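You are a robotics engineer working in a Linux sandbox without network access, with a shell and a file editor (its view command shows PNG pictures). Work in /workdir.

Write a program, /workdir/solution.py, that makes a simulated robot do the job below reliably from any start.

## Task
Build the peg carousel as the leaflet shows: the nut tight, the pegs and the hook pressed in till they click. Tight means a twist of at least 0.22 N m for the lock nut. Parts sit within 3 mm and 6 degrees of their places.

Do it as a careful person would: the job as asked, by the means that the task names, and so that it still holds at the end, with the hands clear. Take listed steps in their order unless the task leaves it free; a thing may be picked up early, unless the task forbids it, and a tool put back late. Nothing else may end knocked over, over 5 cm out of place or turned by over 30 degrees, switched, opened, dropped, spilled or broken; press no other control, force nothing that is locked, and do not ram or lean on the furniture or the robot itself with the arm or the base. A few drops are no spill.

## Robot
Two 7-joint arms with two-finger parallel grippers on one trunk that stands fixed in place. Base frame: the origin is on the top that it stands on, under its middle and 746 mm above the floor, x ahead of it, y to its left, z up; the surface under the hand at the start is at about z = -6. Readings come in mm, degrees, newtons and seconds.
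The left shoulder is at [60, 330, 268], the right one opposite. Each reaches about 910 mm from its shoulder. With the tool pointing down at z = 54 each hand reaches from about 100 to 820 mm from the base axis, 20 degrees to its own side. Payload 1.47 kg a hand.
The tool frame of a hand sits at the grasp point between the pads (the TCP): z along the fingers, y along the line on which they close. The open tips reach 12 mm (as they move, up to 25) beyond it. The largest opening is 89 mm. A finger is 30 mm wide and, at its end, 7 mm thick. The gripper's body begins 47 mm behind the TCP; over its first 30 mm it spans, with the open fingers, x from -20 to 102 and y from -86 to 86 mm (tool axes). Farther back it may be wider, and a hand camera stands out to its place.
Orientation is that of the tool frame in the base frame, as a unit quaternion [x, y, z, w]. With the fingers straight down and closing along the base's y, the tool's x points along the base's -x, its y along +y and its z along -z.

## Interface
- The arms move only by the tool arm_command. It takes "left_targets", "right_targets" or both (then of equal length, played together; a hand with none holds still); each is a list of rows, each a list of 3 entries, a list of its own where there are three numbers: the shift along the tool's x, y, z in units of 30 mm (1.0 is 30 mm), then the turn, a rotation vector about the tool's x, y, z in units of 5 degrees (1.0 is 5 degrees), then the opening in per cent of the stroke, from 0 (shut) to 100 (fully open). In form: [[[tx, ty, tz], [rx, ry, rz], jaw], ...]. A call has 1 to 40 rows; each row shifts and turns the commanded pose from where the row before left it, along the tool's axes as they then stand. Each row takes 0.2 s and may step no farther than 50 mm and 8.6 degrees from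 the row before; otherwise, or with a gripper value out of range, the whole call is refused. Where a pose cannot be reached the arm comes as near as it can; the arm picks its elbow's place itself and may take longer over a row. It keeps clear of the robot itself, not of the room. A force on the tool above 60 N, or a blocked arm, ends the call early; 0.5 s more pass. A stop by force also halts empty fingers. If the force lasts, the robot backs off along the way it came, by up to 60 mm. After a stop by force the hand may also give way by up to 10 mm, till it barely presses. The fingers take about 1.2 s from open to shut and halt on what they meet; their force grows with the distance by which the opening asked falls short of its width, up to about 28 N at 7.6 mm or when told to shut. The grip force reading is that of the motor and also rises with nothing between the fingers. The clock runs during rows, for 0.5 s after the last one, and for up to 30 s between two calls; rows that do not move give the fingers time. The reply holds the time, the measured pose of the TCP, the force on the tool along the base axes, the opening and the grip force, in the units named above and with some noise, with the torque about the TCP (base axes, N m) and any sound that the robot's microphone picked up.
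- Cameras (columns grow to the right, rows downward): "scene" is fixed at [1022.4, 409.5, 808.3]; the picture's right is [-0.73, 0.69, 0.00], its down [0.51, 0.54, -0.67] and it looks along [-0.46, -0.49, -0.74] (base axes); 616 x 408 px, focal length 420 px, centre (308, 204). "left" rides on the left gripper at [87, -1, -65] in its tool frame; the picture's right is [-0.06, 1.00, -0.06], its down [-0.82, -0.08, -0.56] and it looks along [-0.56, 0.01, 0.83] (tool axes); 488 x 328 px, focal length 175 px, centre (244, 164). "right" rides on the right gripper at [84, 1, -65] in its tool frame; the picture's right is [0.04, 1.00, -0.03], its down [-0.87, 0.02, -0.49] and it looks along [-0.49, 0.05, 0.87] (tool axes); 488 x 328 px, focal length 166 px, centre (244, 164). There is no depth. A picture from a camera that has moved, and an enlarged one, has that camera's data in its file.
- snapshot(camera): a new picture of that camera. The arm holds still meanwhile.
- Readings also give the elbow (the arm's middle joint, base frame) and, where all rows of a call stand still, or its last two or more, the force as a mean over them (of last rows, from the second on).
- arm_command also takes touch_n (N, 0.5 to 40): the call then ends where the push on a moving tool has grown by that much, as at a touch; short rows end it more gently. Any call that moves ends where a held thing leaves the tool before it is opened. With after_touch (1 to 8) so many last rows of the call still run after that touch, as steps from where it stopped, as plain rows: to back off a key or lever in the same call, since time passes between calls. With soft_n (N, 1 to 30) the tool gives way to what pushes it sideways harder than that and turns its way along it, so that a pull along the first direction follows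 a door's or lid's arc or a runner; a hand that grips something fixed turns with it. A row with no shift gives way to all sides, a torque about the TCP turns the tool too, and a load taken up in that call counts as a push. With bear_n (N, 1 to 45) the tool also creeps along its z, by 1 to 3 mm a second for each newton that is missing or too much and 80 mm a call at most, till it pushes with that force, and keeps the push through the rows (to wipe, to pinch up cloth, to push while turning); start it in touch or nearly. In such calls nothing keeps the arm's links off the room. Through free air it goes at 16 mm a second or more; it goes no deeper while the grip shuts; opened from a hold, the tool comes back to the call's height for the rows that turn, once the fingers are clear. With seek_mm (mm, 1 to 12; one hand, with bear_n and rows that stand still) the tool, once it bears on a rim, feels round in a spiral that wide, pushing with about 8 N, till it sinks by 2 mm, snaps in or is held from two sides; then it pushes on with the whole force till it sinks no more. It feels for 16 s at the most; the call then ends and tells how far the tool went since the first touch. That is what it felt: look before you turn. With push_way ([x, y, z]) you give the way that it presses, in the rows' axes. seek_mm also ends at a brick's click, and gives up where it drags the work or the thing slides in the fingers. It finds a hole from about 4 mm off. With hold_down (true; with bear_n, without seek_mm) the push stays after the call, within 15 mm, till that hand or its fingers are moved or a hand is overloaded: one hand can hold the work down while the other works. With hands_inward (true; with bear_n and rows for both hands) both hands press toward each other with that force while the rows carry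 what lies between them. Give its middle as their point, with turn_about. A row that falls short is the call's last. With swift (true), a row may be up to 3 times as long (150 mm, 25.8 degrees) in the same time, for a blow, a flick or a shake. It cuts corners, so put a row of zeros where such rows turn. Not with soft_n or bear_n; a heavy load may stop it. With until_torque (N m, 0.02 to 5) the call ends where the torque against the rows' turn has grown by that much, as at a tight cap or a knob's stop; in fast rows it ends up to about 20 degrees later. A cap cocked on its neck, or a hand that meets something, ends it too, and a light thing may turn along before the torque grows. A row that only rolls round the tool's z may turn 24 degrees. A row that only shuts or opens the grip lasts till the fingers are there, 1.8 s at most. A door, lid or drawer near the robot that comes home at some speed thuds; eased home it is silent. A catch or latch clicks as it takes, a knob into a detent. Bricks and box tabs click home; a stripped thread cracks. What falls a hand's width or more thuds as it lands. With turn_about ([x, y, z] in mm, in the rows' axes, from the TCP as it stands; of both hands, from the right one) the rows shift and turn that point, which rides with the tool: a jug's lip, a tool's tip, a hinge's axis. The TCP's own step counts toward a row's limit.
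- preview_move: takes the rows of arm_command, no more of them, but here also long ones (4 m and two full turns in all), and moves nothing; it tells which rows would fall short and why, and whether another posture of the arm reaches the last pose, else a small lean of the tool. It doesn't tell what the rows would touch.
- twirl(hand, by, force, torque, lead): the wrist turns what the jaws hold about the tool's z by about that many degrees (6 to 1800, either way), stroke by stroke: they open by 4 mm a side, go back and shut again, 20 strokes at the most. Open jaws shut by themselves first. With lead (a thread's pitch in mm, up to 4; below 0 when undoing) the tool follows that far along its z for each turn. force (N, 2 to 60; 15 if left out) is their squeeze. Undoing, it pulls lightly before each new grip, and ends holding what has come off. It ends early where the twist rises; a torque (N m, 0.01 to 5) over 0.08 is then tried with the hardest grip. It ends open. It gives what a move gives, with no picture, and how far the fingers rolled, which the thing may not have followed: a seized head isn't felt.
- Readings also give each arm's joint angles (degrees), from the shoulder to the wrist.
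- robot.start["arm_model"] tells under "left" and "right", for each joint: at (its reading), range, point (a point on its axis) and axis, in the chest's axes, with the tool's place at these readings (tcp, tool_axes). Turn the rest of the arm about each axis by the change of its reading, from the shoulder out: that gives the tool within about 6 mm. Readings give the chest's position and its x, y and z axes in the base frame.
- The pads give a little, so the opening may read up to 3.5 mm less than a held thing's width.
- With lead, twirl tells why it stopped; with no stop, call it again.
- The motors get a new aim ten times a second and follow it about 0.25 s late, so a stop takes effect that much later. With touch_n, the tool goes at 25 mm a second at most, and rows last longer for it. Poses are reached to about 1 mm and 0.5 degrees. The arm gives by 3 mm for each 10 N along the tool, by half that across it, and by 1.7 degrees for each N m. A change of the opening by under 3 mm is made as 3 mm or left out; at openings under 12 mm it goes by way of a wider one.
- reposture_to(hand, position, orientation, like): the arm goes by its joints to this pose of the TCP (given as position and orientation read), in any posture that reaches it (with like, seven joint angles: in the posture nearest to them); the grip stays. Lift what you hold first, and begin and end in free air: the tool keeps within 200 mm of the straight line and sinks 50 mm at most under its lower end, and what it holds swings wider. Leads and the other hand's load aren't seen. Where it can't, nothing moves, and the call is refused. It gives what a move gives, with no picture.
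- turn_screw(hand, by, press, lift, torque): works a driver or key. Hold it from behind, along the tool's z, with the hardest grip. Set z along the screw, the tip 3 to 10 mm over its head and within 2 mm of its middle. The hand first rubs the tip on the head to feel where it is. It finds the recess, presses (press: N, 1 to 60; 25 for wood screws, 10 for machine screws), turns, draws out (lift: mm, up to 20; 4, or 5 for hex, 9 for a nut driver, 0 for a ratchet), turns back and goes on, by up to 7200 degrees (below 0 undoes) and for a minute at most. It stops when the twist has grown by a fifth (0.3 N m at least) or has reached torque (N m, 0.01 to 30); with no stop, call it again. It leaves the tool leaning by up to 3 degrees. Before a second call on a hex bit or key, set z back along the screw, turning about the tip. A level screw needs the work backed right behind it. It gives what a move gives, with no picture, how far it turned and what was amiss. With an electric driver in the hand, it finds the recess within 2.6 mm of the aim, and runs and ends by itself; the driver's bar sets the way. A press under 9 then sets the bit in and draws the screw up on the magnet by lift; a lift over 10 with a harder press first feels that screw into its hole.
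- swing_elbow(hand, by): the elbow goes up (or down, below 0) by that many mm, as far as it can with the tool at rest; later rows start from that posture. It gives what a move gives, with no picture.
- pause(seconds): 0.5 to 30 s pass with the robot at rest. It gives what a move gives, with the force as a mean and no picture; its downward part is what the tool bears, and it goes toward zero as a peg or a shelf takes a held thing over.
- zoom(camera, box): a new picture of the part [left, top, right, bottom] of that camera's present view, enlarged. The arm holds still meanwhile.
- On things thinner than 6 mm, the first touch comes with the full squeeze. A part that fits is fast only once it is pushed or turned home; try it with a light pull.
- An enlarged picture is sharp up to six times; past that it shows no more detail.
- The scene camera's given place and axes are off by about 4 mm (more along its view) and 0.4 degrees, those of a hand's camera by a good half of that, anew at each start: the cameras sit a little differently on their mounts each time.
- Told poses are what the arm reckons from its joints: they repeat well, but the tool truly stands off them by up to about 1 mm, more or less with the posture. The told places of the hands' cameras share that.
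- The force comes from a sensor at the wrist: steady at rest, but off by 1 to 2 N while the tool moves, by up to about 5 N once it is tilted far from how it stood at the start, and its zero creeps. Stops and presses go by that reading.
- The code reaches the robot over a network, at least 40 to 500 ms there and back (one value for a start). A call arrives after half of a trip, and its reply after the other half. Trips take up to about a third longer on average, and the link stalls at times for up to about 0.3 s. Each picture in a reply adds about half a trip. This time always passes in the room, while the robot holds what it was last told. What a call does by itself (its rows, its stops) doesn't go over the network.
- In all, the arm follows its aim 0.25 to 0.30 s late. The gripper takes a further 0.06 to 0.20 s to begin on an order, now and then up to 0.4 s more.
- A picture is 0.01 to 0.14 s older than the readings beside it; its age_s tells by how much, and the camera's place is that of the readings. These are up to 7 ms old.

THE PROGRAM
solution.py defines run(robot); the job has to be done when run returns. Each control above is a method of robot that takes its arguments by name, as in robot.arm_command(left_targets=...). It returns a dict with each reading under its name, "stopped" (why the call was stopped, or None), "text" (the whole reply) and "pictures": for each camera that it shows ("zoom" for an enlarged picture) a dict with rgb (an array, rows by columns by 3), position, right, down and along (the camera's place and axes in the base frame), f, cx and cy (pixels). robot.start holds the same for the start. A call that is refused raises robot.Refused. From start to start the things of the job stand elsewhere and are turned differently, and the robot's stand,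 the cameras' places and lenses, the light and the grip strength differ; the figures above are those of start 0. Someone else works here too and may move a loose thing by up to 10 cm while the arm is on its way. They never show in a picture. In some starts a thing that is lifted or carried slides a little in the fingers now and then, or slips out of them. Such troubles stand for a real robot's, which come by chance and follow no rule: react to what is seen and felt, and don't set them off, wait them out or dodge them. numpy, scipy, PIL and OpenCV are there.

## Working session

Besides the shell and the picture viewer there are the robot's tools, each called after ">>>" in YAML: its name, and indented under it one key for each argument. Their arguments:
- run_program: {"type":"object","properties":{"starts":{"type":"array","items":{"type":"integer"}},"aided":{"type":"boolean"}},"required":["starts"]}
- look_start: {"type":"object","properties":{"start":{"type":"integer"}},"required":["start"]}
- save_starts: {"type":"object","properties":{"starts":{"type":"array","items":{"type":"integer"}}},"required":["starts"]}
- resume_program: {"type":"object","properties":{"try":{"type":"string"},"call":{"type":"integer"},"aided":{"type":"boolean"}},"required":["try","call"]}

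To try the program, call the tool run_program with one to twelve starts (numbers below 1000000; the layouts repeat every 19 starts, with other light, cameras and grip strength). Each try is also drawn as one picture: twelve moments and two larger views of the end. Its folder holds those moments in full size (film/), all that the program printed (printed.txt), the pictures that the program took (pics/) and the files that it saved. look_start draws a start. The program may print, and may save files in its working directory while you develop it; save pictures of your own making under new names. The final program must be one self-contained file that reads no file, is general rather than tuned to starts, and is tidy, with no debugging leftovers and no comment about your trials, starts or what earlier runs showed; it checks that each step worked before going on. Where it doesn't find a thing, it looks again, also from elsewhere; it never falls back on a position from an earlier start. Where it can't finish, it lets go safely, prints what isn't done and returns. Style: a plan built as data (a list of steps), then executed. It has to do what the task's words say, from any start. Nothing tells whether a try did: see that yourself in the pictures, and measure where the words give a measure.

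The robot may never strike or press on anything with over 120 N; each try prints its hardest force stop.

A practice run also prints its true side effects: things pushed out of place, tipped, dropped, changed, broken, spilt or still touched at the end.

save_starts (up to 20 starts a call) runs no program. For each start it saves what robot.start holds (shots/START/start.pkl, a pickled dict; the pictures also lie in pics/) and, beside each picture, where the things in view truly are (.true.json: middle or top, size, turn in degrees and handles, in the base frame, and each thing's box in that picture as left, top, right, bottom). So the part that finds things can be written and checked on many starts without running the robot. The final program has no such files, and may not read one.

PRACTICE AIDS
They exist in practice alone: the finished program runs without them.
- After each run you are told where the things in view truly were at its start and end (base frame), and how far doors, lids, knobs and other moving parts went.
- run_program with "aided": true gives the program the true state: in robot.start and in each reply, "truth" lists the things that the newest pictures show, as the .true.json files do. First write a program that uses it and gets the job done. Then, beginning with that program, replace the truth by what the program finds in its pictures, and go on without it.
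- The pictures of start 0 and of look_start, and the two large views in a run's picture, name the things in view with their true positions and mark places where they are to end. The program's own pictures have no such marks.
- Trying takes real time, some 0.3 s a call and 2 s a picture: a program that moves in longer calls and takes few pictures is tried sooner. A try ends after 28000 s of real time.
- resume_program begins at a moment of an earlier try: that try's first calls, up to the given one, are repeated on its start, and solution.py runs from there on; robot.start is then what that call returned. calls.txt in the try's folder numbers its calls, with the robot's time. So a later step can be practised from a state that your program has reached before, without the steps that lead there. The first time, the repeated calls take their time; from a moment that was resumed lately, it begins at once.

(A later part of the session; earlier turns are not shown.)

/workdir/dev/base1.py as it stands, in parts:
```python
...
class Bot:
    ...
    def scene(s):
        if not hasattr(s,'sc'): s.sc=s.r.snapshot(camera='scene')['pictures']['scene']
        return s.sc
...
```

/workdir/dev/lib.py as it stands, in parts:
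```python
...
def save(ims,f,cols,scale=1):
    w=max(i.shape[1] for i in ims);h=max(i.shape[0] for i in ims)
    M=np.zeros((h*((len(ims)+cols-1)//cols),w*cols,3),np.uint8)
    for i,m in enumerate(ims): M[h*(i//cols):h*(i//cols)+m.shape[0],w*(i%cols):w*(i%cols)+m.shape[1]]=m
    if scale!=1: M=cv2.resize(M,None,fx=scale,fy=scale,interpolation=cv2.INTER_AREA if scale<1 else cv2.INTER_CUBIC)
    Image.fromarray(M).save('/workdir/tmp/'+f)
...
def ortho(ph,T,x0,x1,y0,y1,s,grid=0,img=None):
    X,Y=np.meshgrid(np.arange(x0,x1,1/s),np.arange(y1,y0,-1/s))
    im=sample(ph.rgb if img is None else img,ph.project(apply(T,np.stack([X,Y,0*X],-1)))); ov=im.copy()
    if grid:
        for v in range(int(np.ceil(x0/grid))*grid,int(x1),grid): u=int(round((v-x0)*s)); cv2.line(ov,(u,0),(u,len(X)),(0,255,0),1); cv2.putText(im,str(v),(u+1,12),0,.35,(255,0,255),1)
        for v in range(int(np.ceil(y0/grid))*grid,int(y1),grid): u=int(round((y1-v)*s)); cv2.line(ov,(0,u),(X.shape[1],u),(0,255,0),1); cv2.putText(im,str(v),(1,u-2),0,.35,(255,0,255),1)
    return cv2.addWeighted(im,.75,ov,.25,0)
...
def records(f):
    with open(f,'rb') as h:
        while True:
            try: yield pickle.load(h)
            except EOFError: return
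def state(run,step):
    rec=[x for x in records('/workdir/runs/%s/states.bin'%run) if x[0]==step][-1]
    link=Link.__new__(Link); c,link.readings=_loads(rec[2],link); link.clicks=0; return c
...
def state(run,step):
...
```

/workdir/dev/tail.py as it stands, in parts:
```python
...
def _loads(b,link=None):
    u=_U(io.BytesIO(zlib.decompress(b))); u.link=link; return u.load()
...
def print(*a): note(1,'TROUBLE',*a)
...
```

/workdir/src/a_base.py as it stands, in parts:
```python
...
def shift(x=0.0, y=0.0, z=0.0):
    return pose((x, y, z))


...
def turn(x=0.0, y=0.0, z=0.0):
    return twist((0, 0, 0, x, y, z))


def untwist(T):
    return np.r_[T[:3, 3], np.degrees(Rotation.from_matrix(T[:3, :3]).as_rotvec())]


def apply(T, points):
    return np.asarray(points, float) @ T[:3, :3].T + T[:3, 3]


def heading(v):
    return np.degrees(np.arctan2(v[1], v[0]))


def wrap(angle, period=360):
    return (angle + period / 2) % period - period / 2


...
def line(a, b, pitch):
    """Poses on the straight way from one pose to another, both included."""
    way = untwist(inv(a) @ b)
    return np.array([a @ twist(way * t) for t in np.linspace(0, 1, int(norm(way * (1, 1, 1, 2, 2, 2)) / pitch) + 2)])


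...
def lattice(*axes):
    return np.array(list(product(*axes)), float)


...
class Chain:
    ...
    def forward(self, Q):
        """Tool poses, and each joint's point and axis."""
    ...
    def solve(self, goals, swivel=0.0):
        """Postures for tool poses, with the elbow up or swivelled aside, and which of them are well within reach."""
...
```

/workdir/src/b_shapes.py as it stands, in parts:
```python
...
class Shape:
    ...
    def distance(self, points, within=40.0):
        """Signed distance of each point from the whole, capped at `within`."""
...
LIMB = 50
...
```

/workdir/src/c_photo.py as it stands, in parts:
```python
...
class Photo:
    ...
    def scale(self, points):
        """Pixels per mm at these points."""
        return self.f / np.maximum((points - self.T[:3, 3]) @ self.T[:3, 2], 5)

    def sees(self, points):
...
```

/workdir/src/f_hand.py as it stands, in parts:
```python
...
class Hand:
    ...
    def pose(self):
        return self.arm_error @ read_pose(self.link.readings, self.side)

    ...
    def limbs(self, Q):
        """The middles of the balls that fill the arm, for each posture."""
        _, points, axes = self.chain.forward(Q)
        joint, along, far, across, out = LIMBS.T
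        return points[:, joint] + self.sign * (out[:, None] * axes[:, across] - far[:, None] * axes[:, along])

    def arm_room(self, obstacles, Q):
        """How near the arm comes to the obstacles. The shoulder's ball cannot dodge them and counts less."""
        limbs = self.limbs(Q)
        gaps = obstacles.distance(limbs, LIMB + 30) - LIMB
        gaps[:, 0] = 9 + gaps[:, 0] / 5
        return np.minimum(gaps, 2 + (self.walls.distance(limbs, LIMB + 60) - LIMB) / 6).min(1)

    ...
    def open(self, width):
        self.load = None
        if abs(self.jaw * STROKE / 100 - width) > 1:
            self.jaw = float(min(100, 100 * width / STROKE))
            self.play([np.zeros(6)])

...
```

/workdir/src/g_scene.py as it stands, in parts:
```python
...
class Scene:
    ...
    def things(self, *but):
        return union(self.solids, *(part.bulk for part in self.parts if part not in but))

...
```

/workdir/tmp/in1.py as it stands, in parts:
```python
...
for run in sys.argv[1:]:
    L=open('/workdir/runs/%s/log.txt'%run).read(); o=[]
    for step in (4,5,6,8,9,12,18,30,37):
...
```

```bash
cd /workdir && cat dev/lib.py | head -70; grep -n -B4 -A1 "leant" runs/025_start68/log.txt | sed -E 's/  +/ /g' | cut -c1-230; grep -nE "STEP (11|12|18|24|30|36|37|38|39|40|41|42) |straighten|refit lock" runs/029_start102/log.txt | cut -c1-150
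```

```text
import glob,pickle,sys,time,os,traceback
for _f in sorted(glob.glob('/workdir/src/*.py')): exec(compile(open(_f).read(),_f,'exec'))
from PIL import Image
VERBOSE=0
def note(level,*a):
    if level<=VERBOSE: print(*[np.round(x,2) if isinstance(x,(float,np.floating,np.ndarray)) else x for x in a])
np.set_printoptions(suppress=True,linewidth=170,precision=2)
DATA={int(f.split('start')[1].split('/')[0]):f for f in sorted(glob.glob('/workdir/runs/01[234]_*/data.pkl'))}
def save(ims,f,cols,scale=1):
    w=max(i.shape[1] for i in ims);h=max(i.shape[0] for i in ims)
    M=np.zeros((h*((len(ims)+cols-1)//cols),w*cols,3),np.uint8)
    for i,m in enumerate(ims): M[h*(i//cols):h*(i//cols)+m.shape[0],w*(i%cols):w*(i%cols)+m.shape[1]]=m
    if scale!=1: M=cv2.resize(M,None,fx=scale,fy=scale,interpolation=cv2.INTER_AREA if scale<1 else cv2.INTER_CUBIC)
    Image.fromarray(M).save('/workdir/tmp/'+f)
def draw(im,ph,shape,col=(0,255,0),k=1):
    for c in ph.project(shape.corners): cv2.polylines(im,[np.int32(cv2.convexHull(np.float32((c+.5)*k-.5))*8)],True,col,1,cv2.LINE_AA,3)
    return im
def stitch(tiles,fix=np.eye(4),base=np.zeros(3),**kw):
    p=tiles[0]; t=[q['rgb'] for q in tiles]
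    rgb=np.vstack([np.hstack(t[:2]),np.hstack(t[2:])]) if len(t)==4 else t[0]
    return Photo(rgb,p['f'],(p['cx'],p['cy']),pose(base)@camera_pose(p)@fix,**kw)
def load(st):
    d=pickle.load(open(DATA[st],'rb')); x,W=pickle.load(open('/workdir/tmp/cal.pkl','rb'))[st]
    B=pose(x[:3])@turn(z=x[3]); P={'left':[],'right':[],'cal':[]}
    for o in d['out']:
        if o[0] in('survey','cal'):
            h=int(o[1]=='right'); scr=union(JIG.at(B),union(PALM[:3],fingers(STROKE)).at(o[2]))
            P[o[1] if o[0]=='survey' else 'cal'].append(stitch(o[3],twist(x[4+6*h:10+6*h]),x[16+3*h:19+3*h],white=W[h],screens=scr))
        if o[0]=='scene': P['scene']=stitch(o[3])
    for h in('left','right'):
        def seen(pts):
            pts=apply(B,pts); return np.concatenate([sample(ph.rgb,[ph.project(pts)])[0][ph.sees(pts)] for ph in P[h]])
        m=np.median(seen([(x,y,MAT_TOP) for x in range(-300,301,10) for y in range(-120,121,20)]),0)
        for q in P[h]: q.white=np.float32(q.white[1]*m/m[1]*[1.045,1,0.95])
        w=np.percentile(tint(np.log(seen([(x,y,TABLE_TOP) for x in range(-380,381,10) for y in (-175,-155)])/q.white+.05),'yellow'),70)
        for q in P[h]: q.wood=w
    return B,P,d
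def ortho(ph,T,x0,x1,y0,y1,s,grid=0,img=None):
    X,Y=np.meshgrid(np.arange(x0,x1,1/s),np.arange(y1,y0,-1/s))
    im=sample(ph.rgb if img is None else img,ph.project(apply(T,np.stack([X,Y,0*X],-1)))); ov=im.copy()
    if grid:
        for v in range(int(np.ceil(x0/grid))*grid,int(x1),grid): u=int(round((v-x0)*s)); cv2.line(ov,(u,0),(u,len(X)),(0,255,0),1); cv2.putText(im,str(v),(u+1,12),0,.35,(255,0,255),1)
        for v in range(int(np.ceil(y0/grid))*grid,int(y1),grid): u=int(round((y1-v)*s)); cv2.line(ov,(0,u),(X.shape[1],u),(0,255,0),1); cv2.putText(im,str(v),(1,u-2),0,.35,(255,0,255),1)
    return cv2.addWeighted(im,.75,ov,.25,0)
def closeup(ph,kind,T,size=110,px=380,score=False):
    c=apply(T,kind.middle); k=px/size/ph.scale(c); u=ph.project(c); M=np.array([[k,0,px/2-k*u[0]],[0,k,px/2-k*u[1]]])
    im=cv2.warpAffine(np.uint8(np.dstack([ph.score(kind.colour)*255]*3)) if score else ph.rgb,M,(px,px),flags=cv2.INTER_CUBIC)
    pts,n=silhouette(kind.shape,1.7,T,ph)
    if len(pts):
        off,dep=find_edges(ph.layers(kind.colour),ph.project(pts),n,1.5*ph.scale(c))
        for p,o,e in zip(ph.project(pts)*k+M[:,2],off/ph.scale(c),dep): cv2.circle(im,np.int32(p*8),6,(0,255,0) if e>.25 and abs(o)<1.2 else (255,0,255),-1,cv2.LINE_AA,3)
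    return im
_t=open('/workdir/dev/tail.py').read(); import io,zlib; _G=globals()
exec(_t[_t.index('class _P'):_t.index('def note')])
def note(level,*a,**k):
    if level<=VERBOSE: print(*[np.round(x,2) if isinstance(x,(float,np.floating,np.ndarray)) else x for x in a])
def records(f):
    with open(f,'rb') as h:
        while True:
            try: yield pickle.load(h)
            except EOFError: return
def state(run,step):
    rec=[x for x in records('/workdir/runs/%s/states.bin'%run) if x[0]==step][-1]
    link=Link.__new__(Link); c,link.readings=_loads(rec[2],link); link.clicks=0; return c
def kept(run,n): return _loads(next(islice(records('/workdir/runs/%s/keeps.bin'%run),n,None))[1])
def put(c,h,T):
    Q,ok=h.chain.solve(T); assert ok[0]
    c.link.readings.update({h.side+'_position':T[:3,3],h.side+'_orientation':Rotation.from_matrix(T[:3,:3]).as_quat(),h.side+'_joint angles':np.degrees(Q[0])})
def failed(name):
    link=Link.__new__(Link); c,link.readings=_loads(open('/workdir/tmp/fail%s.bin'%name,'rb').read(),link); link.clicks=0; return c
338- 703 294 arm_co l 1 [415.9 105.7 126.5] F [0.00 0.30 -0.10] Tz 0.01 w 88.40 J [32, 0, 0, 136, 0, 44, 19] 
339- 705 295 repost l 0 [440.2 59.0 218.2] F [0.10 0.20 -0.50] Tz 0.00 w 88.40 J [33, 0, 2, 117, -1, 62, 126] 
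340- 709 297 arm_co l 6 [324.5 138.9 370.8] F [0.30 0.10 -0.10] Tz 0.00 w 88.40 J [35, -27, 1, 119, 0, 89, 125] 
341- 713 298 repost l 0 [374.2 -11.4 370.9] F [-1.20 -0.40 3.30] Tz 0.23 w 88.40 J [59, -34, -11, 147, 71, 15, -155] 
342: 721 299 arm_co l 6 [507.5 -156.2 241.6] F [-1.20 -0.40 2.90] Tz 0.25 w 88.40 J [161, -46, -104, 122, 18, -17, -135] {'the left forearm leant on something, up to 15 N': ''}
343: 740 300 repost l 0 [572.4 134.6 336.6] F [-0.60 1.00 1.10] Tz 0.16 w 88.40 J [5, 13, 0, 89, 37, 83, 76] {'the left forearm leant on something, up to 11 N': ''}
344- 742 301 repost l 0 [334.0 199.4 105.1] F [-1.30 -0.40 3.50] Tz 0.25 w 88.40 J [-9, -13, -2, 171, 87, 62, 133] 
78: 159   76     refit lock nut 0.97 388 [0.64 0.59 -0.69 -0.78 -1.76 -3.01] #6
426: 666  356     refit lock nut 0.97 287 [0.20 -0.15 0.18 1.94 1.46 4.39] #83
431: 673  360     refit lock nut 0.97 141 [-0.24 0.09 -0.01 -0.02 0.02 0.74] #84
439: 695  369     refit lock nut 0.85 191 [0.15 -0.19 -0.03 -1.46 -0.74 0.16] #85
455: 711  378     refit lock nut 0.93 282 [-0.30 -0.32 -0.04 0.16 0.41 0.19] #92
463: 711  378   ==== STEP 11 tighten the lock nut t 602.00
561:1121  458     refit lock nut 0.89 280 [0.01 -0.11 -0.64 -0.00 0.00 -0.00] #105
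562:1121  458   ==== STEP 12 set in yellow peg 1 t 747.70
782:1367  585   ==== STEP 18 press in yellow peg 1 t 955.20
883:1527  638   ==== STEP 24 set in red peg 1 t 1026.30
1177:1960  840   ==== STEP 30 press in red peg 1 t 1379.60
1326:2266  941   ==== STEP 36 straighten arm 1 t 1556.90
1352:2293  956   straighten 3 right 0.00 94.49 [0.51 1.94 4.25 6.14 2.38 1.03]
1368:2325  966   straightened 94.61 [0.41 1.58 4.26 0.23 2.61 0.85]
1369:2325  966   ==== STEP 37 straighten arm 2 t 1594.70
1393:2349  979   straighten 4 left 0.00 94.65 [0.28 1.22 4.10 0.43 2.56 1.04]
1409:2381  989   straightened 94.66 [0.63 1.58 3.75 0.72 0.52 0.86]
1410:2381  989   ==== STEP 38 straighten arm 3 t 1629.60
1433:2401 1001   straighten 2 left 0.00 94.94 [0.16 1.36 3.78 1.23 1.11 1.19]
1450:2440 1012   straightened 94.82 [0.04 0.96 0.32 0.82 0.49 1.33]
1451:2440 1012   ==== STEP 39 straighten arm 4 t 1661.40
1474:2460 1024   straighten 5 left 0.00 94.94 [0.14 0.04 0.34 0.69 0.72 1.31]
1490:2492 1034   straightened 94.83 [0.09 1.08 0.39 1.01 0.51 0.03]
1491:2492 1034   ==== STEP 40 straighten arm 5 t 1692.20
1511:2509 1043   straighten 1 left 0.00 94.79 [0.14 1.29 0.81 0.62 0.86 0.13]
1527:2541 1053   straightened 94.56 [0.11 0.08 0.12 0.97 0.43 0.29]
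1528:2541 1053   ==== STEP 41 straighten arm 6 t 1721.10
1536:2543 1055   ==== STEP 42 undo test t 1721.10
```

```bash
cd /workdir && export OMP_NUM_THREADS=1 OPENBLAS_NUM_THREADS=1 && cat > tmp/nut1.py <<'E'
exec(open('/workdir/dev/lib.py').read())
import re
run=sys.argv[1]
calls={int(m.group(2)):int(m.group(1)) for l in open('/workdir/runs/%s/log.txt'%run) for m in [re.match(r'\s*\d+\s+(\d+)\s+refit arm.*#(\d+)',l)] if m}
first=[r[1] for r in records('/workdir/runs/%s/states.bin'%run) if r[0]==12][0]
groups={}
for n,rec in enumerate(records('/workdir/runs/%s/keeps.bin'%run)):
    if n in calls and calls[n]>=first: groups.setdefault(calls[n],[]).append(rec[1])
ims=[]
for call,g in groups.items():
    if len(g)!=6: continue
    K=[_loads(x) for x in g]; ten=np.array([k[2][:3,3] for k in K]); mid=ten.mean(0)
    a=heading((ten-mid).T); yaw=a[0]+wrap(a-a[0],60).mean()
    H=pose(mid)@turn(z=yaw); ph=K[0][3]
    best=max(ph,key=lambda p:p.scale(mid[None])[0]*p.sees(apply(H,lattice((-15,15),(-15,15),[22]))).mean()**3)
    im=ortho(best,H@shift(z=21),-28,28,-28,28,3); cv2.putText(im,str(call),(2,12),0,.45,(0,255,0),1); cv2.line(im,(84,84),(168,84),(255,0,0),1); ims.append(im)
save(ims,'a.png',8)
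E
python tmp/nut1.py 029_start102
```

```text
(no output)
```

View /workdir/tmp/a.png

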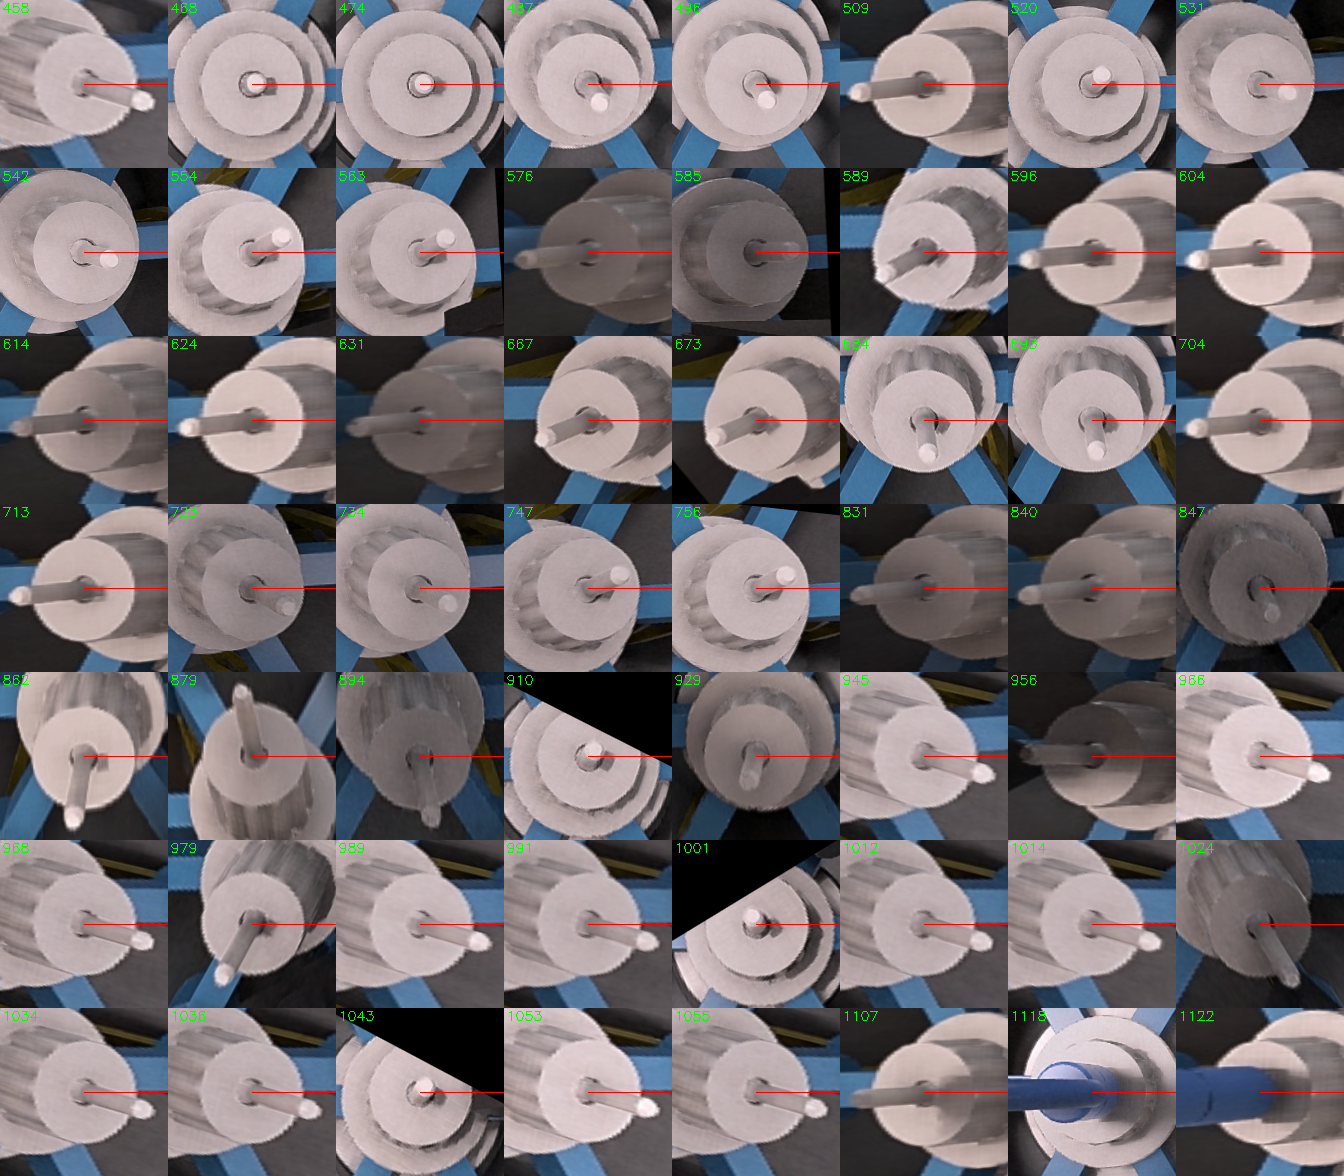

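```bash
cd /workdir && export OMP_NUM_THREADS=1 OPENBLAS_NUM_THREADS=1 && cat > tmp/b1.py <<'E'
exec(open('/workdir/dev/lib.py').read())
c=state('029_start102',7); h=c.hands[0]; th=c.scene.things()
for J in ([-14,50,-21,66,63,117,70],[-19,63,-16,44,63,126,77],[-17,57,-18,55,63,121,73]):
    Q=np.radians([J]); L=h.limbs(Q)
    print(J,h.arm_room(th,Q), (th.distance(L,120)-LIMB).round(0))
print(apply(inv(c.scene.board),h.shoulder), untwist(inv(c.scene.board)@c.scene.furniture[0].poses[0]))
E
python tmp/b1.py; sed -n 272,345p runs/029_start102/log.txt | sed -E "s/  +/ /g; s/\{'hardest.*//" | cut -c1-170 | grep -v "arm_co"
```

```text
[-14, 50, -21, 66, 63, 117, 70] [9.36] [[46. 21. 20. 24. 35. 70. 70. 70. 70. 70. 70. 70. 70. 70. 70. 70. 70.]]
[-19, 63, -16, 44, 63, 126, 77] [-3.73] [[39.  6. -4.  1.  9. 48. 70. 70. 70. 70. 70. 70. 70. 70. 70. 70. 70.]]
[-17, 57, -18, 55, 63, 121, 73] [6.93] [[42. 13.  7. 12. 21. 59. 70. 70. 70. 70. 70. 70. 70. 70. 70. 70. 70.]]
[299.18 440.66 203.66] [ 93.82 256.21  64.07 -29.99   0.64  -2.4 ]
 442 227 repost r 0 [592.8 79.7 195.9] F [-0.40 -0.70 -1.10] Tz 0.01 w 25.50 J [36, 22, 0, 106, 28, 18, 49] 
 442 228 split [36.7 22.4 0.70 106.8 28.5 18.0 49.1] [45.3 -17.8 -12.8 166.9 -5.27 -20.9 -12.0] [592.3 79.6 195.7] [535.3 -18.5 218.4] [421.1 -72.6 214.3]
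 444 229 repost r 0 [534.8 -18.4 218.3] F [-0.30 -0.20 -0.80] Tz 0.03 w 25.50 J [36, 2, -1, 136, 11, -1, 18] 
 446 230 repost r 0 [421.1 -72.5 214.3] F [-0.40 -0.40 -0.70] Tz 0.04 w 25.50 J [44, -17, -11, 166, -5, -21, -11] 
 463 237 repost r 0 [417.9 -169.2 136.2] F [-0.30 -0.40 -0.90] Tz 0.03 w 88.80 J [24, -6, 0, 140, -2, 47, 116] 
 467 239 repost r 0 [473.9 -172.7 124.3] F [-0.40 -0.40 -0.70] Tz -0.03 w 88.80 J [22, 38, 0, 82, -5, 102, -5] 
 467 240 refit arm 0.91 544 [0.21 -0.38 0.76 -0.23 -0.01 0.24] #48
 468 240 take arm [-284.3 170.3 -59.7] right cost 3.65 w 25 41 tilt 0.74 2 1 truth [1.26 0.93 -0.60]
 471 241 repost r 0 [409.0 -249.5 89.8] F [-0.50 -0.40 -1.00] Tz 0.02 w 88.80 J [13, -7, 0, 151, 0, 35, -69] 
 472 243 refit arm 0.95 297 [0.17 0.19 -0.00 0.00 -0.00 -0.13] #49
 479 249 
 479 249 TROUBLE set in arm 5: the fingers shut to 0 mm on the arm, not 25 mm
 485 252 repost r 0 [438.5 -279.4 122.0] F [-0.50 -0.30 -0.90] Tz -0.03 w 88.80 J [9, 0, -9, 133, 16, 58, -98] 
 486 254 repost r 0 [368.6 -187.4 97.4] F [-0.30 -0.70 -0.80] Tz 0.06 w 88.80 J [26, -14, 1, 158, -16, 31, -108] 
 487 255 refit arm 0.00 525 [0.00 0.00 -0.00 -0.00 0.00 -0.00] #50
 488 256 repost r 0 [457.5 -230.8 208.5] F [-0.20 -0.20 -0.90] Tz 0.02 w 88.80 J [14, -9, -1, 130, 2, 59, -107] 
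 491 258 repost r 0 [551.1 -139.0 129.5] F [-0.60 -0.10 -0.60] Tz 0.01 w 88.80 J [22, 35, 0, 82, -2, 85, -6] 
 493 260 repost r 0 [489.5 -274.3 192.6] F [-0.50 -0.70 -0.40] Tz -0.07 w 88.80 J [-5, 8, 0, 114, 25, 78, 44] 
 498 263 repost r 0 [256.1 -201.1 214.4] F [-0.40 -0.30 -0.90] Tz 0.09 w 88.80 J [69, -51, 5, 167, -39, 79, -64] 
 500 265 survey ((np.float64(-424.42853113652495), np.float64(-144.42853113652495)), array([ 30.43841231, 240. ])) #51
 500 265 try arm 0.80 [-226.4 216.4 -64.0] 3 0.87 992
 501 265 found [6, 1, 6, 6, 1]
 501 265 
 501 265 TROUBLE set in arm 5: the arm is no longer where it was seen
 505 267 repost r 0 [306.1 -170.3 284.6] F [-0.70 -0.60 -0.70] Tz -0.01 w 88.80 J [25, -49, -1, 151, 13, 65, -8] 
 508 270 repost r 0 [426.0 -110.0 137.5] F [-0.50 -0.60 -0.80] Tz -0.01 w 88.80 J [31, -10, -2, 152, 95, 21, 60] 
 509 271 refit arm 0.88 539 [-0.04 4.29 2.36 -1.31 0.09 -1.64] #52
 510 271 take arm [-128.5 101.6 -47.9] right cost 3.48 w 25 41 tilt 1.56 2 1 truth [0.77 0.60 -0.42]
 513 272 repost r 0 [433.1 -76.6 100.9] F [-0.50 -0.50 -0.80] Tz 0.00 w 88.80 J [31, 7, 1, 130, 1, 42, -17] 
 514 274 refit arm 0.94 302 [0.40 -0.51 -0.01 -0.00 -0.00 0.06] #53
 524 277 handover [-160.0 -90.0 70.0] [0.00 1.00 0.00] [0.00 -1.00 0.00] 0.09
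 529 279 repost r 0 [654.2 -44.8 154.4] F [-0.30 -0.50 -0.80] Tz -0.06 w 24.80 J [-2, 50, 9, 87, 87, 82, -88] 
 534 281 repost l 0 [712.2 54.1 184.0] F [-0.60 0.50 0.10] Tz 0.06 w 28.10 J [-2, 57, 9, 70, 85, 83, -78] 
 535 283 refit arm 0.82 525 [-0.21 -0.11 -0.86 0.81 -0.21 0.12] #54
 550 289 repost r 0 [607.8 -199.6 326.3] F [-0.40 -0.60 -0.80] Tz -0.05 w 40.70 J [-1, 21, 0, 79, 37, 90, 72] 
 554 290 repost l 0 [436.6 146.8 154.0] F [-0.40 -0.60 -0.10] Tz 0.00 w 12.00 J [20, -4, 5, 134, 0, 49, 3] 
 558 294 refit arm 0.83 269 [-0.11 -0.06 0.71 0.06 -0.12 -0.24] #55
 558 294 hub 0.56 129 [0.23 -0.27 0.00 0.00 -0.00 0.78]
 558 294 refit arm 0.97 289 [-0.23 -0.14 0.00 -0.00 -0.00 -0.98] #56
 558 294 refit arm 0.95 144 [-0.01 -0.08 -0.00 0.00 0.00 -1.05] #57
 558 294 refit arm 0.94 431 [-0.27 -0.44 -0.00 0.00 0.00 -0.38] #58
 558 294 refit arm 0.96 250 [-0.38 -0.07 -0.00 0.00 0.00 -1.20] #59
```

```bash
cd /workdir && export OMP_NUM_THREADS=1 OPENBLAS_NUM_THREADS=1 && cat > tmp/b2.py <<'E'
exec(open('/workdir/dev/lib.py').read())
import re
def follow(ch,Q,goals,W=np.ones(7)):
    Q=Q.copy()
    for i in range(30):
        T,points,axes=ch.forward(Q)
        spin=Rotation.from_matrix(goals[:,:3,:3]@T[:,:3,:3].transpose(0,2,1)).as_rotvec()
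        e=np.c_[(goals[:,:3,3]-T[:,:3,3])/300,spin]
        J=np.concatenate([np.cross(axes,T[:,None,:3,3]-points)/300,axes],2)*W[:,None]
        s=(J@np.linalg.solve(J.transpose(0,2,1)@J+2e-3*np.eye(6),e[...,None]))[...,0]*W
        Q+=s/np.maximum(1,np.abs(s).max(1)/0.3)[:,None]
    return Q
allerr=[];low=[]
for d in sorted(glob.glob('/workdir/runs/02[579]_*')):
    run=os.path.basename(d)
    try: c=state(run,5)
    except Exception: continue
    for h in c.hands:
        rows=[(m.group(1),m.group(2),eval(m.group(3))) for l in open(d+'/log.txt') for m in [re.match(r'\s*\d+\s+(\d+)\s+(arm_co|repost) %s .*J (\[[^]]*\])'%h.side[0],l)] if m]
        Q=np.array([r[2] for r in rows],float); Q=np.radians(Q+0.5*np.sign(Q)); T=h.chain.forward(Q)[0]
        k=np.array([i for i in range(1,len(rows)) if rows[i][1]=='arm_co' and np.abs(Q[i]-Q[i-1])[:6].max()>0.08])
        P=follow(h.chain,Q[k-1],T[k]); err=norm(h.limbs(P)-h.limbs(Q[k]),axis=2).max(1); allerr+=list(err)
        ob=c.scene.solids
        g=h.arm_room(ob,Q); gp=h.arm_room(ob,P)
        for i,e,p in zip(k,err,gp):
            if e>45 or ((g[i]<2 or p<2) and min(g[i],p)<g[i-1]-1): print(run,h.side,rows[i][0],rows[i-1][2],rows[i][2],'err %.0f room %.1f->%.1f pred %.1f'%(e,g[i-1],g[i],p))
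print(len(allerr),np.percentile(allerr,(50,90,99,99.9)))
E
python tmp/b2.py | tail -50
```

```text
029_start116 left 270 [0, 12, 22, 123, -6, 45, -115] [23, 11, -2, 123, 1, 45, 119] err 58 room 12.0->12.0 pred 12.0
029_start116 left 275 [23, 11, -2, 123, 1, 45, 119] [0, 12, 22, 123, -6, 45, -115] err 51 room 12.0->12.0 pred 12.0
029_start116 left 277 [0, 12, 22, 123, -6, 45, -115] [23, 11, -2, 123, 1, 44, 119] err 58 room 12.0->12.0 pred 12.0
029_start116 left 280 [23, 11, -2, 123, 0, 45, 119] [-1, 12, 23, 123, -6, 45, -115] err 53 room 12.0->12.0 pred 12.0
029_start116 left 282 [-1, 12, 22, 123, -6, 44, -115] [23, 11, -2, 123, 0, 44, 119] err 59 room 12.0->12.0 pred 12.0
029_start116 left 286 [23, 11, -2, 123, 0, 45, 119] [0, 12, 22, 123, -7, 45, -115] err 51 room 12.0->12.0 pred 12.0
029_start116 left 288 [-1, 12, 22, 123, -6, 44, -115] [23, 11, -2, 123, 0, 44, 119] err 59 room 12.0->12.0 pred 12.0
029_start116 left 291 [23, 11, -2, 123, 0, 44, 119] [-1, 12, 23, 123, -7, 44, -115] err 53 room 12.0->12.0 pred 12.0
029_start116 left 293 [-1, 12, 23, 123, -7, 44, -115] [23, 11, -2, 123, 0, 44, 120] err 60 room 12.0->12.0 pred 12.0
029_start116 left 297 [23, 11, -2, 123, 0, 44, 119] [-1, 12, 23, 123, -7, 44, -115] err 53 room 12.0->12.0 pred 12.0
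029_start116 left 299 [-1, 12, 23, 123, -7, 44, -114] [23, 11, -2, 123, 1, 44, 119] err 60 room 12.0->12.0 pred 12.0
029_start116 right 745 [7, 79, 12, 21, 33, 111, 94] [8, 68, 12, 48, 33, 95, 87] err 152 room 12.0->12.0 pred 12.0
029_start117 left 248 [40, 27, 0, 99, 0, 52, 119] [6, 34, 41, 98, -26, 56, -103] err 130 room 12.0->12.0 pred 12.0
029_start117 left 250 [6, 34, 41, 98, -26, 56, -102] [42, 27, -2, 99, 1, 52, 119] err 159 room 12.0->12.0 pred 12.0
029_start117 left 253 [42, 27, -2, 99, 1, 52, 119] [7, 34, 39, 98, -25, 56, -104] err 132 room 12.0->12.0 pred 12.0
029_start117 left 255 [7, 34, 39, 98, -25, 56, -104] [43, 28, -3, 99, 1, 52, 118] err 157 room 12.0->12.0 pred 12.0
029_start117 left 257 [43, 28, -3, 99, 2, 52, 119] [8, 34, 38, 98, -25, 56, -104] err 134 room 12.0->12.0 pred 12.0
029_start117 left 259 [8, 34, 38, 98, -25, 55, -104] [44, 28, -4, 99, 2, 52, 118] err 157 room 12.0->12.0 pred 12.0
029_start117 left 263 [44, 28, -4, 99, 2, 52, 118] [9, 34, 37, 98, -24, 56, -104] err 135 room 12.0->12.0 pred 12.0
029_start117 left 265 [9, 34, 37, 98, -24, 55, -104] [45, 28, -5, 99, 2, 52, 118] err 155 room 12.0->12.0 pred 12.0
029_start117 left 268 [44, 28, -5, 99, 3, 52, 117] [9, 33, 37, 99, -24, 55, -104] err 134 room 12.0->12.0 pred 12.0
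029_start117 left 270 [9, 34, 37, 98, -24, 55, -104] [45, 28, -5, 99, 3, 51, 117] err 156 room 12.0->12.0 pred 12.0
029_start117 left 273 [45, 28, -5, 99, 3, 51, 117] [9, 33, 36, 99, -23, 55, -104] err 135 room 12.0->12.0 pred 12.0
029_start117 left 275 [10, 33, 36, 99, -24, 55, -104] [45, 28, -6, 99, 3, 51, 117] err 153 room 12.0->12.0 pred 12.0
029_start117 left 278 [45, 28, -5, 99, 3, 52, 117] [10, 33, 36, 99, -24, 54, -105] err 134 room 12.0->12.0 pred 12.0
029_start117 left 280 [10, 33, 36, 99, -23, 54, -105] [46, 28, -6, 99, 4, 51, 118] err 154 room 12.0->12.0 pred 12.0
029_start117 left 283 [46, 28, -6, 99, 3, 52, 117] [10, 33, 36, 99, -24, 54, -104] err 136 room 12.0->12.0 pred 12.0
029_start117 left 285 [10, 34, 36, 98, -24, 55, -104] [46, 28, -6, 99, 3, 51, 117] err 155 room 12.0->12.0 pred 12.0
029_start117 left 288 [46, 28, -6, 99, 3, 51, 117] [10, 33, 36, 99, -23, 54, -105] err 135 room 12.0->12.0 pred 12.0
029_start117 left 290 [10, 33, 36, 99, -24, 54, -104] [46, 28, -6, 100, 4, 51, 117] err 156 room 12.0->12.0 pred 12.0
029_start117 left 371 [-14, 20, 0, 117, 44, 61, 47] [-17, -9, -3, 144, 40, 67, 46] err 0 room 3.2->0.1 pred 0.1
029_start118 left 290 [42, 27, 0, 99, 0, 52, 120] [7, 35, 41, 98, -26, 56, -103] err 133 room 12.0->12.0 pred 12.0
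029_start118 left 292 [7, 35, 40, 98, -26, 56, -102] [43, 27, -2, 100, 1, 51, 118] err 160 room 12.0->12.0 pred 12.0
029_start118 left 295 [43, 28, -2, 99, 1, 52, 119] [8, 34, 39, 98, -26, 56, -103] err 134 room 12.0->12.0 pred 12.0
029_start118 left 297 [8, 34, 39, 98, -26, 55, -103] [44, 28, -3, 99, 2, 52, 118] err 159 room 12.0->12.0 pred 12.0
029_start118 left 300 [44, 28, -3, 99, 2, 52, 118] [9, 34, 38, 99, -25, 55, -104] err 135 room 12.0->12.0 pred 12.0
029_start118 left 302 [9, 34, 38, 99, -25, 55, -104] [45, 28, -4, 100, 2, 51, 118] err 157 room 12.0->12.0 pred 12.0
029_start118 left 305 [45, 28, -4, 99, 2, 52, 118] [10, 34, 37, 99, -24, 55, -104] err 135 room 12.0->12.0 pred 12.0
029_start118 left 307 [10, 34, 37, 99, -25, 54, -104] [46, 28, -5, 100, 3, 51, 118] err 157 room 12.0->12.0 pred 12.0
029_start118 left 310 [46, 28, -5, 99, 3, 51, 117] [10, 34, 37, 99, -24, 55, -104] err 138 room 12.0->12.0 pred 12.0
029_start118 left 312 [10, 34, 37, 99, -24, 54, -104] [46, 28, -5, 100, 3, 51, 118] err 157 room 12.0->12.0 pred 12.0
029_start118 left 315 [46, 28, -5, 100, 3, 51, 117] [10, 34, 37, 99, -24, 55, -104] err 138 room 12.0->12.0 pred 12.0
029_start118 left 317 [10, 34, 37, 99, -24, 55, -105] [46, 28, -5, 100, 3, 51, 117] err 157 room 12.0->12.0 pred 12.0
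029_start118 left 320 [46, 28, -5, 100, 3, 51, 117] [10, 34, 36, 99, -24, 55, -104] err 138 room 12.0->12.0 pred 12.0
029_start118 left 322 [10, 33, 36, 99, -24, 54, -104] [46, 28, -6, 100, 3, 51, 117] err 155 room 12.0->12.0 pred 12.0
029_start118 left 325 [46, 28, -5, 100, 3, 51, 117] [10, 34, 36, 99, -24, 54, -104] err 138 room 12.0->12.0 pred 12.0
029_start118 left 327 [10, 34, 36, 99, -24, 54, -104] [46, 28, -6, 100, 4, 51, 118] err 157 room 12.0->12.0 pred 12.0
029_start118 left 329 [46, 28, -6, 100, 4, 51, 117] [11, 34, 36, 99, -24, 54, -104] err 139 room 12.0->12.0 pred 12.0
029_start118 left 331 [11, 34, 36, 99, -24, 54, -104] [47, 28, -6, 100, 4, 51, 118] err 157 room 12.0->12.0 pred 12.0
5986 [  0.46   6.22 158.47 163.92]
```

```bash
cd /workdir && export OMP_NUM_THREADS=1 OPENBLAS_NUM_THREADS=1 && sed -i 's/\[:6\].max()>0.08\]/[:6].max()>0.08 and abs(Q[i,6]-Q[i-1,6])<3]/' tmp/b2.py && python tmp/b2.py | tail -40
```

```text
025_start46 left 621 [37, 65, 1, 20, -1, 94, 17] [37, 61, 0, 30, 0, 88, 16] err 44 room 6.8->12.0 pred -2.4
025_start57 right 167 [-29, -24, 21, 172, -47, 6, -106] [-22, -1, 11, 159, -115, 12, -42] err 189 room 12.0->12.0 pred 12.0
025_start68 left 299 [59, -34, -11, 147, 71, 15, -155] [161, -46, -104, 122, 18, -17, -135] err 229 room 5.1->10.8 pred 12.0
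025_start68 right 239 [-20, 8, -20, 121, 34, 66, -37] [-18, 28, -22, 105, 43, 66, -42] err 8 room 4.3->-6.3 pred -8.1
025_start68 right 242 [-18, 28, -22, 105, 43, 66, -42] [-17, 34, -18, 107, 48, 58, -44] err 2 room -6.3->-9.7 pred -9.4
025_start74 left 247 [21, 71, -18, 20, 21, 101, 16] [21, 64, -5, 45, 8, 84, 16] err 130 room 12.0->12.0 pred 12.0
027_start58 right 758 [13, 32, -7, 155, -14, -74, -36] [11, 40, -7, 152, -17, -83, -37] err 1 room 12.0->-11.0 pred -11.0
027_start59 right 734 [-10, -9, 42, 148, 132, 23, -158] [27, 14, 3, 129, 143, 22, -175] err 63 room 12.0->12.0 pred 12.0
027_start92 left 351 [-3, 52, 2, 75, 61, 100, 14] [-10, 62, 2, 55, 58, 111, 21] err 2 room 10.5->-0.1 pred -0.1
029_start101 left 4 [0, 11, -37, 78, 7, 92, 142] [-4, 17, -38, 72, 10, 94, 139] err 0 room -24.3->-29.5 pred -29.5
029_start102 left 223 [-14, 50, -21, 66, 63, 117, 70] [-19, 63, -16, 44, 63, 126, 77] err 2 room 8.0->-4.8 pred -4.8
029_start106 left 390 [53, 45, -9, 71, 8, 63, 115] [32, 47, 23, 71, -18, 65, -55] err 150 room 12.0->12.0 pred 12.0
029_start106 right 58 [-9, 11, -26, 91, 35, 101, 53] [-19, 21, -27, 66, 40, 119, 54] err 2 room 10.0->-2.3 pred -1.8
029_start106 right 60 [-55, 33, 1, 62, 27, 118, 42] [-50, 22, 1, 89, 27, 102, 38] err 1 room -5.8->-11.0 pred -10.8
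029_start116 right 745 [7, 79, 12, 21, 33, 111, 94] [8, 68, 12, 48, 33, 95, 87] err 152 room 12.0->12.0 pred 12.0
029_start117 left 371 [-14, 20, 0, 117, 44, 61, 47] [-17, -9, -3, 144, 40, 67, 46] err 0 room 3.2->0.1 pred 0.1
5471 [ 0.39  1.49  7.22 54.25]
```

```bash
cd /workdir && show(){ awk -v a=$2 -v b=$3 '$2>=a && $2<=b' runs/$1/log.txt | sed -E "s/  +/ /g; s/\{'hardest.*//; s/F \[[^]]*\] Tz [-0-9.]* //" | cut -c1-150; echo; }; show 025_start68 234 244; show 027_start58 752 760; show 029_start106 55 61; show 027_start92 346 352
```

```text
 581 235 repost r 0 [492.2 -458.1 138.2] w 88.40 J [-4, -3, -2, 145, -78, 34, -59] 
 581 236 refit arm 0.91 454 [-0.16 0.58 -0.47 5.92 -0.35 -0.10] #55
 583 236 take arm [-353.5 -88.9 -63.2] right cost 2.04 w 8 24 tilt 29.77 2 1 truth [-0.09 -0.39 -0.16]
 585 237 arm_co r 2 [427.2 -438.3 161.7] w 88.40 J [-5, -21, 1, 158, -70, 37, -67] 
 587 238 repost r 0 [459.7 -534.2 161.5] w 88.40 J [-20, 8, -20, 121, 34, 66, -37] 
 589 239 arm_co r 3 [530.4 -568.9 93.4] w 88.40 J [-18, 28, -22, 105, 43, 66, -42] 
 591 240 arm_co r 1 [530.4 -569.1 92.3] w 23.60 J [-18, 28, -22, 105, 43, 66, -42] 
 591 241 refit arm 0.94 394 [1.10 -0.15 -0.26 0.00 0.04 -0.03] #56
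 594 242 arm_co r 2 {'touch_n': 5} [543.8 -538.1 32.0] w 23.60 J [-17, 34, -18, 107, 48, 58, -44] 
 595 243 arm_co r 1 [543.9 -538.5 32.3] w 8.00 J [-17, 34, -18, 107, 48, 58, -44] 
 600 244 arm_co r 2 {'touch_n': 14} [543.9 -537.7 102.0] w 8.00 J [-16, 26, -20, 107, 43, 63, -38] 
 601 244 handover [-160.0 -0.00 70.0] [-0.37 0.22 -0.90] [0.17 -0.94 -0.30] 0.09

1552 752 arm_co l 2 [626.7 -169.7 83.4] w 8.10 J [35, 58, 3, 57, 18, 51, 54] 
1554 753 arm_co r 1 [629.7 -295.0 326.7] w 36.10 J [-12, 29, 2, 66, 34, 99, 68] 
1559 754 repost r 0 [530.6 -216.0 152.1] w 36.10 J [14, 20, -8, 159, -15, -66, -35] 
1560 755 arm_co r 2 [529.4 -215.9 105.1] w 36.10 J [13, 32, -7, 155, -14, -74, -36] 
1561 757 refit red peg 0.92 115 [3.69 -1.06 -0.27 6.66 -0.27 150.4] #244
1562 758 arm_co r 1 [529.3 -220.3 96.9] w 36.10 J [11, 40, -7, 152, -17, -83, -37] 
1565 759 arm_co r 2 {'touch_n': 5} [577.4 -200.9 77.4] w 36.10 J [12, 45, -5, 141, -14, -78, -35] 
1566 760 arm_co r 1 {'touch_n': 5} [577.0 -200.3 78.0] w 36.10 J [12, 45, -5, 141, -15, -78, -35] 

 55 56 repost r 0 [508.3 -157.3 242.0] w 89.00 J [7, 0, -3, 123, 49, 64, 67] 
 59 57 repost r 0 [505.5 -456.2 332.9] w 89.00 J [-9, 11, -26, 91, 35, 101, 53] 
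 61 58 arm_co r 3 [504.8 -512.4 404.2] w 89.00 J [-19, 21, -27, 66, 40, 119, 54] 
 63 59 repost r 0 [436.2 -650.4 307.6] w 89.00 J [-55, 33, 1, 62, 27, 118, 42] 
 63 60 arm_co r 3 [436.5 -587.9 243.2] w 89.00 J [-50, 22, 1, 89, 27, 102, 38] 

 758 346 arm_co r 2 {'touch_n': 5} [530.7 48.3 180.2] w 35.60 J [46, 17, -1, 111, -43, 38, 18] 
 759 347 arm_co r 1 {'touch_n': 5} [531.4 47.3 179.8] w 35.60 J [46, 17, -1, 111, -43, 38, 17] 
 760 348 arm_co r 1 [531.4 47.3 179.9] w 19.70 J [46, 16, -1, 111, -43, 37, 17] 
 761 349 arm_co l 1 [572.7 64.7 137.4] w 24.00 J [1, 49, 3, 82, 63, 94, 12] 
 764 350 arm_co l 2 {'touch_n': 7} [595.6 112.9 150.0] w 24.00 J [-3, 52, 2, 75, 61, 100, 14] 
 767 351 arm_co l 3 [632.7 192.4 170.7] w 24.00 J [-10, 62, 2, 55, 58, 111, 21] 
 777 352 repost l 0 [538.5 265.0 398.2] w 24.00 J [-10, 9, 0, 84, 35, 101, 70] 
```

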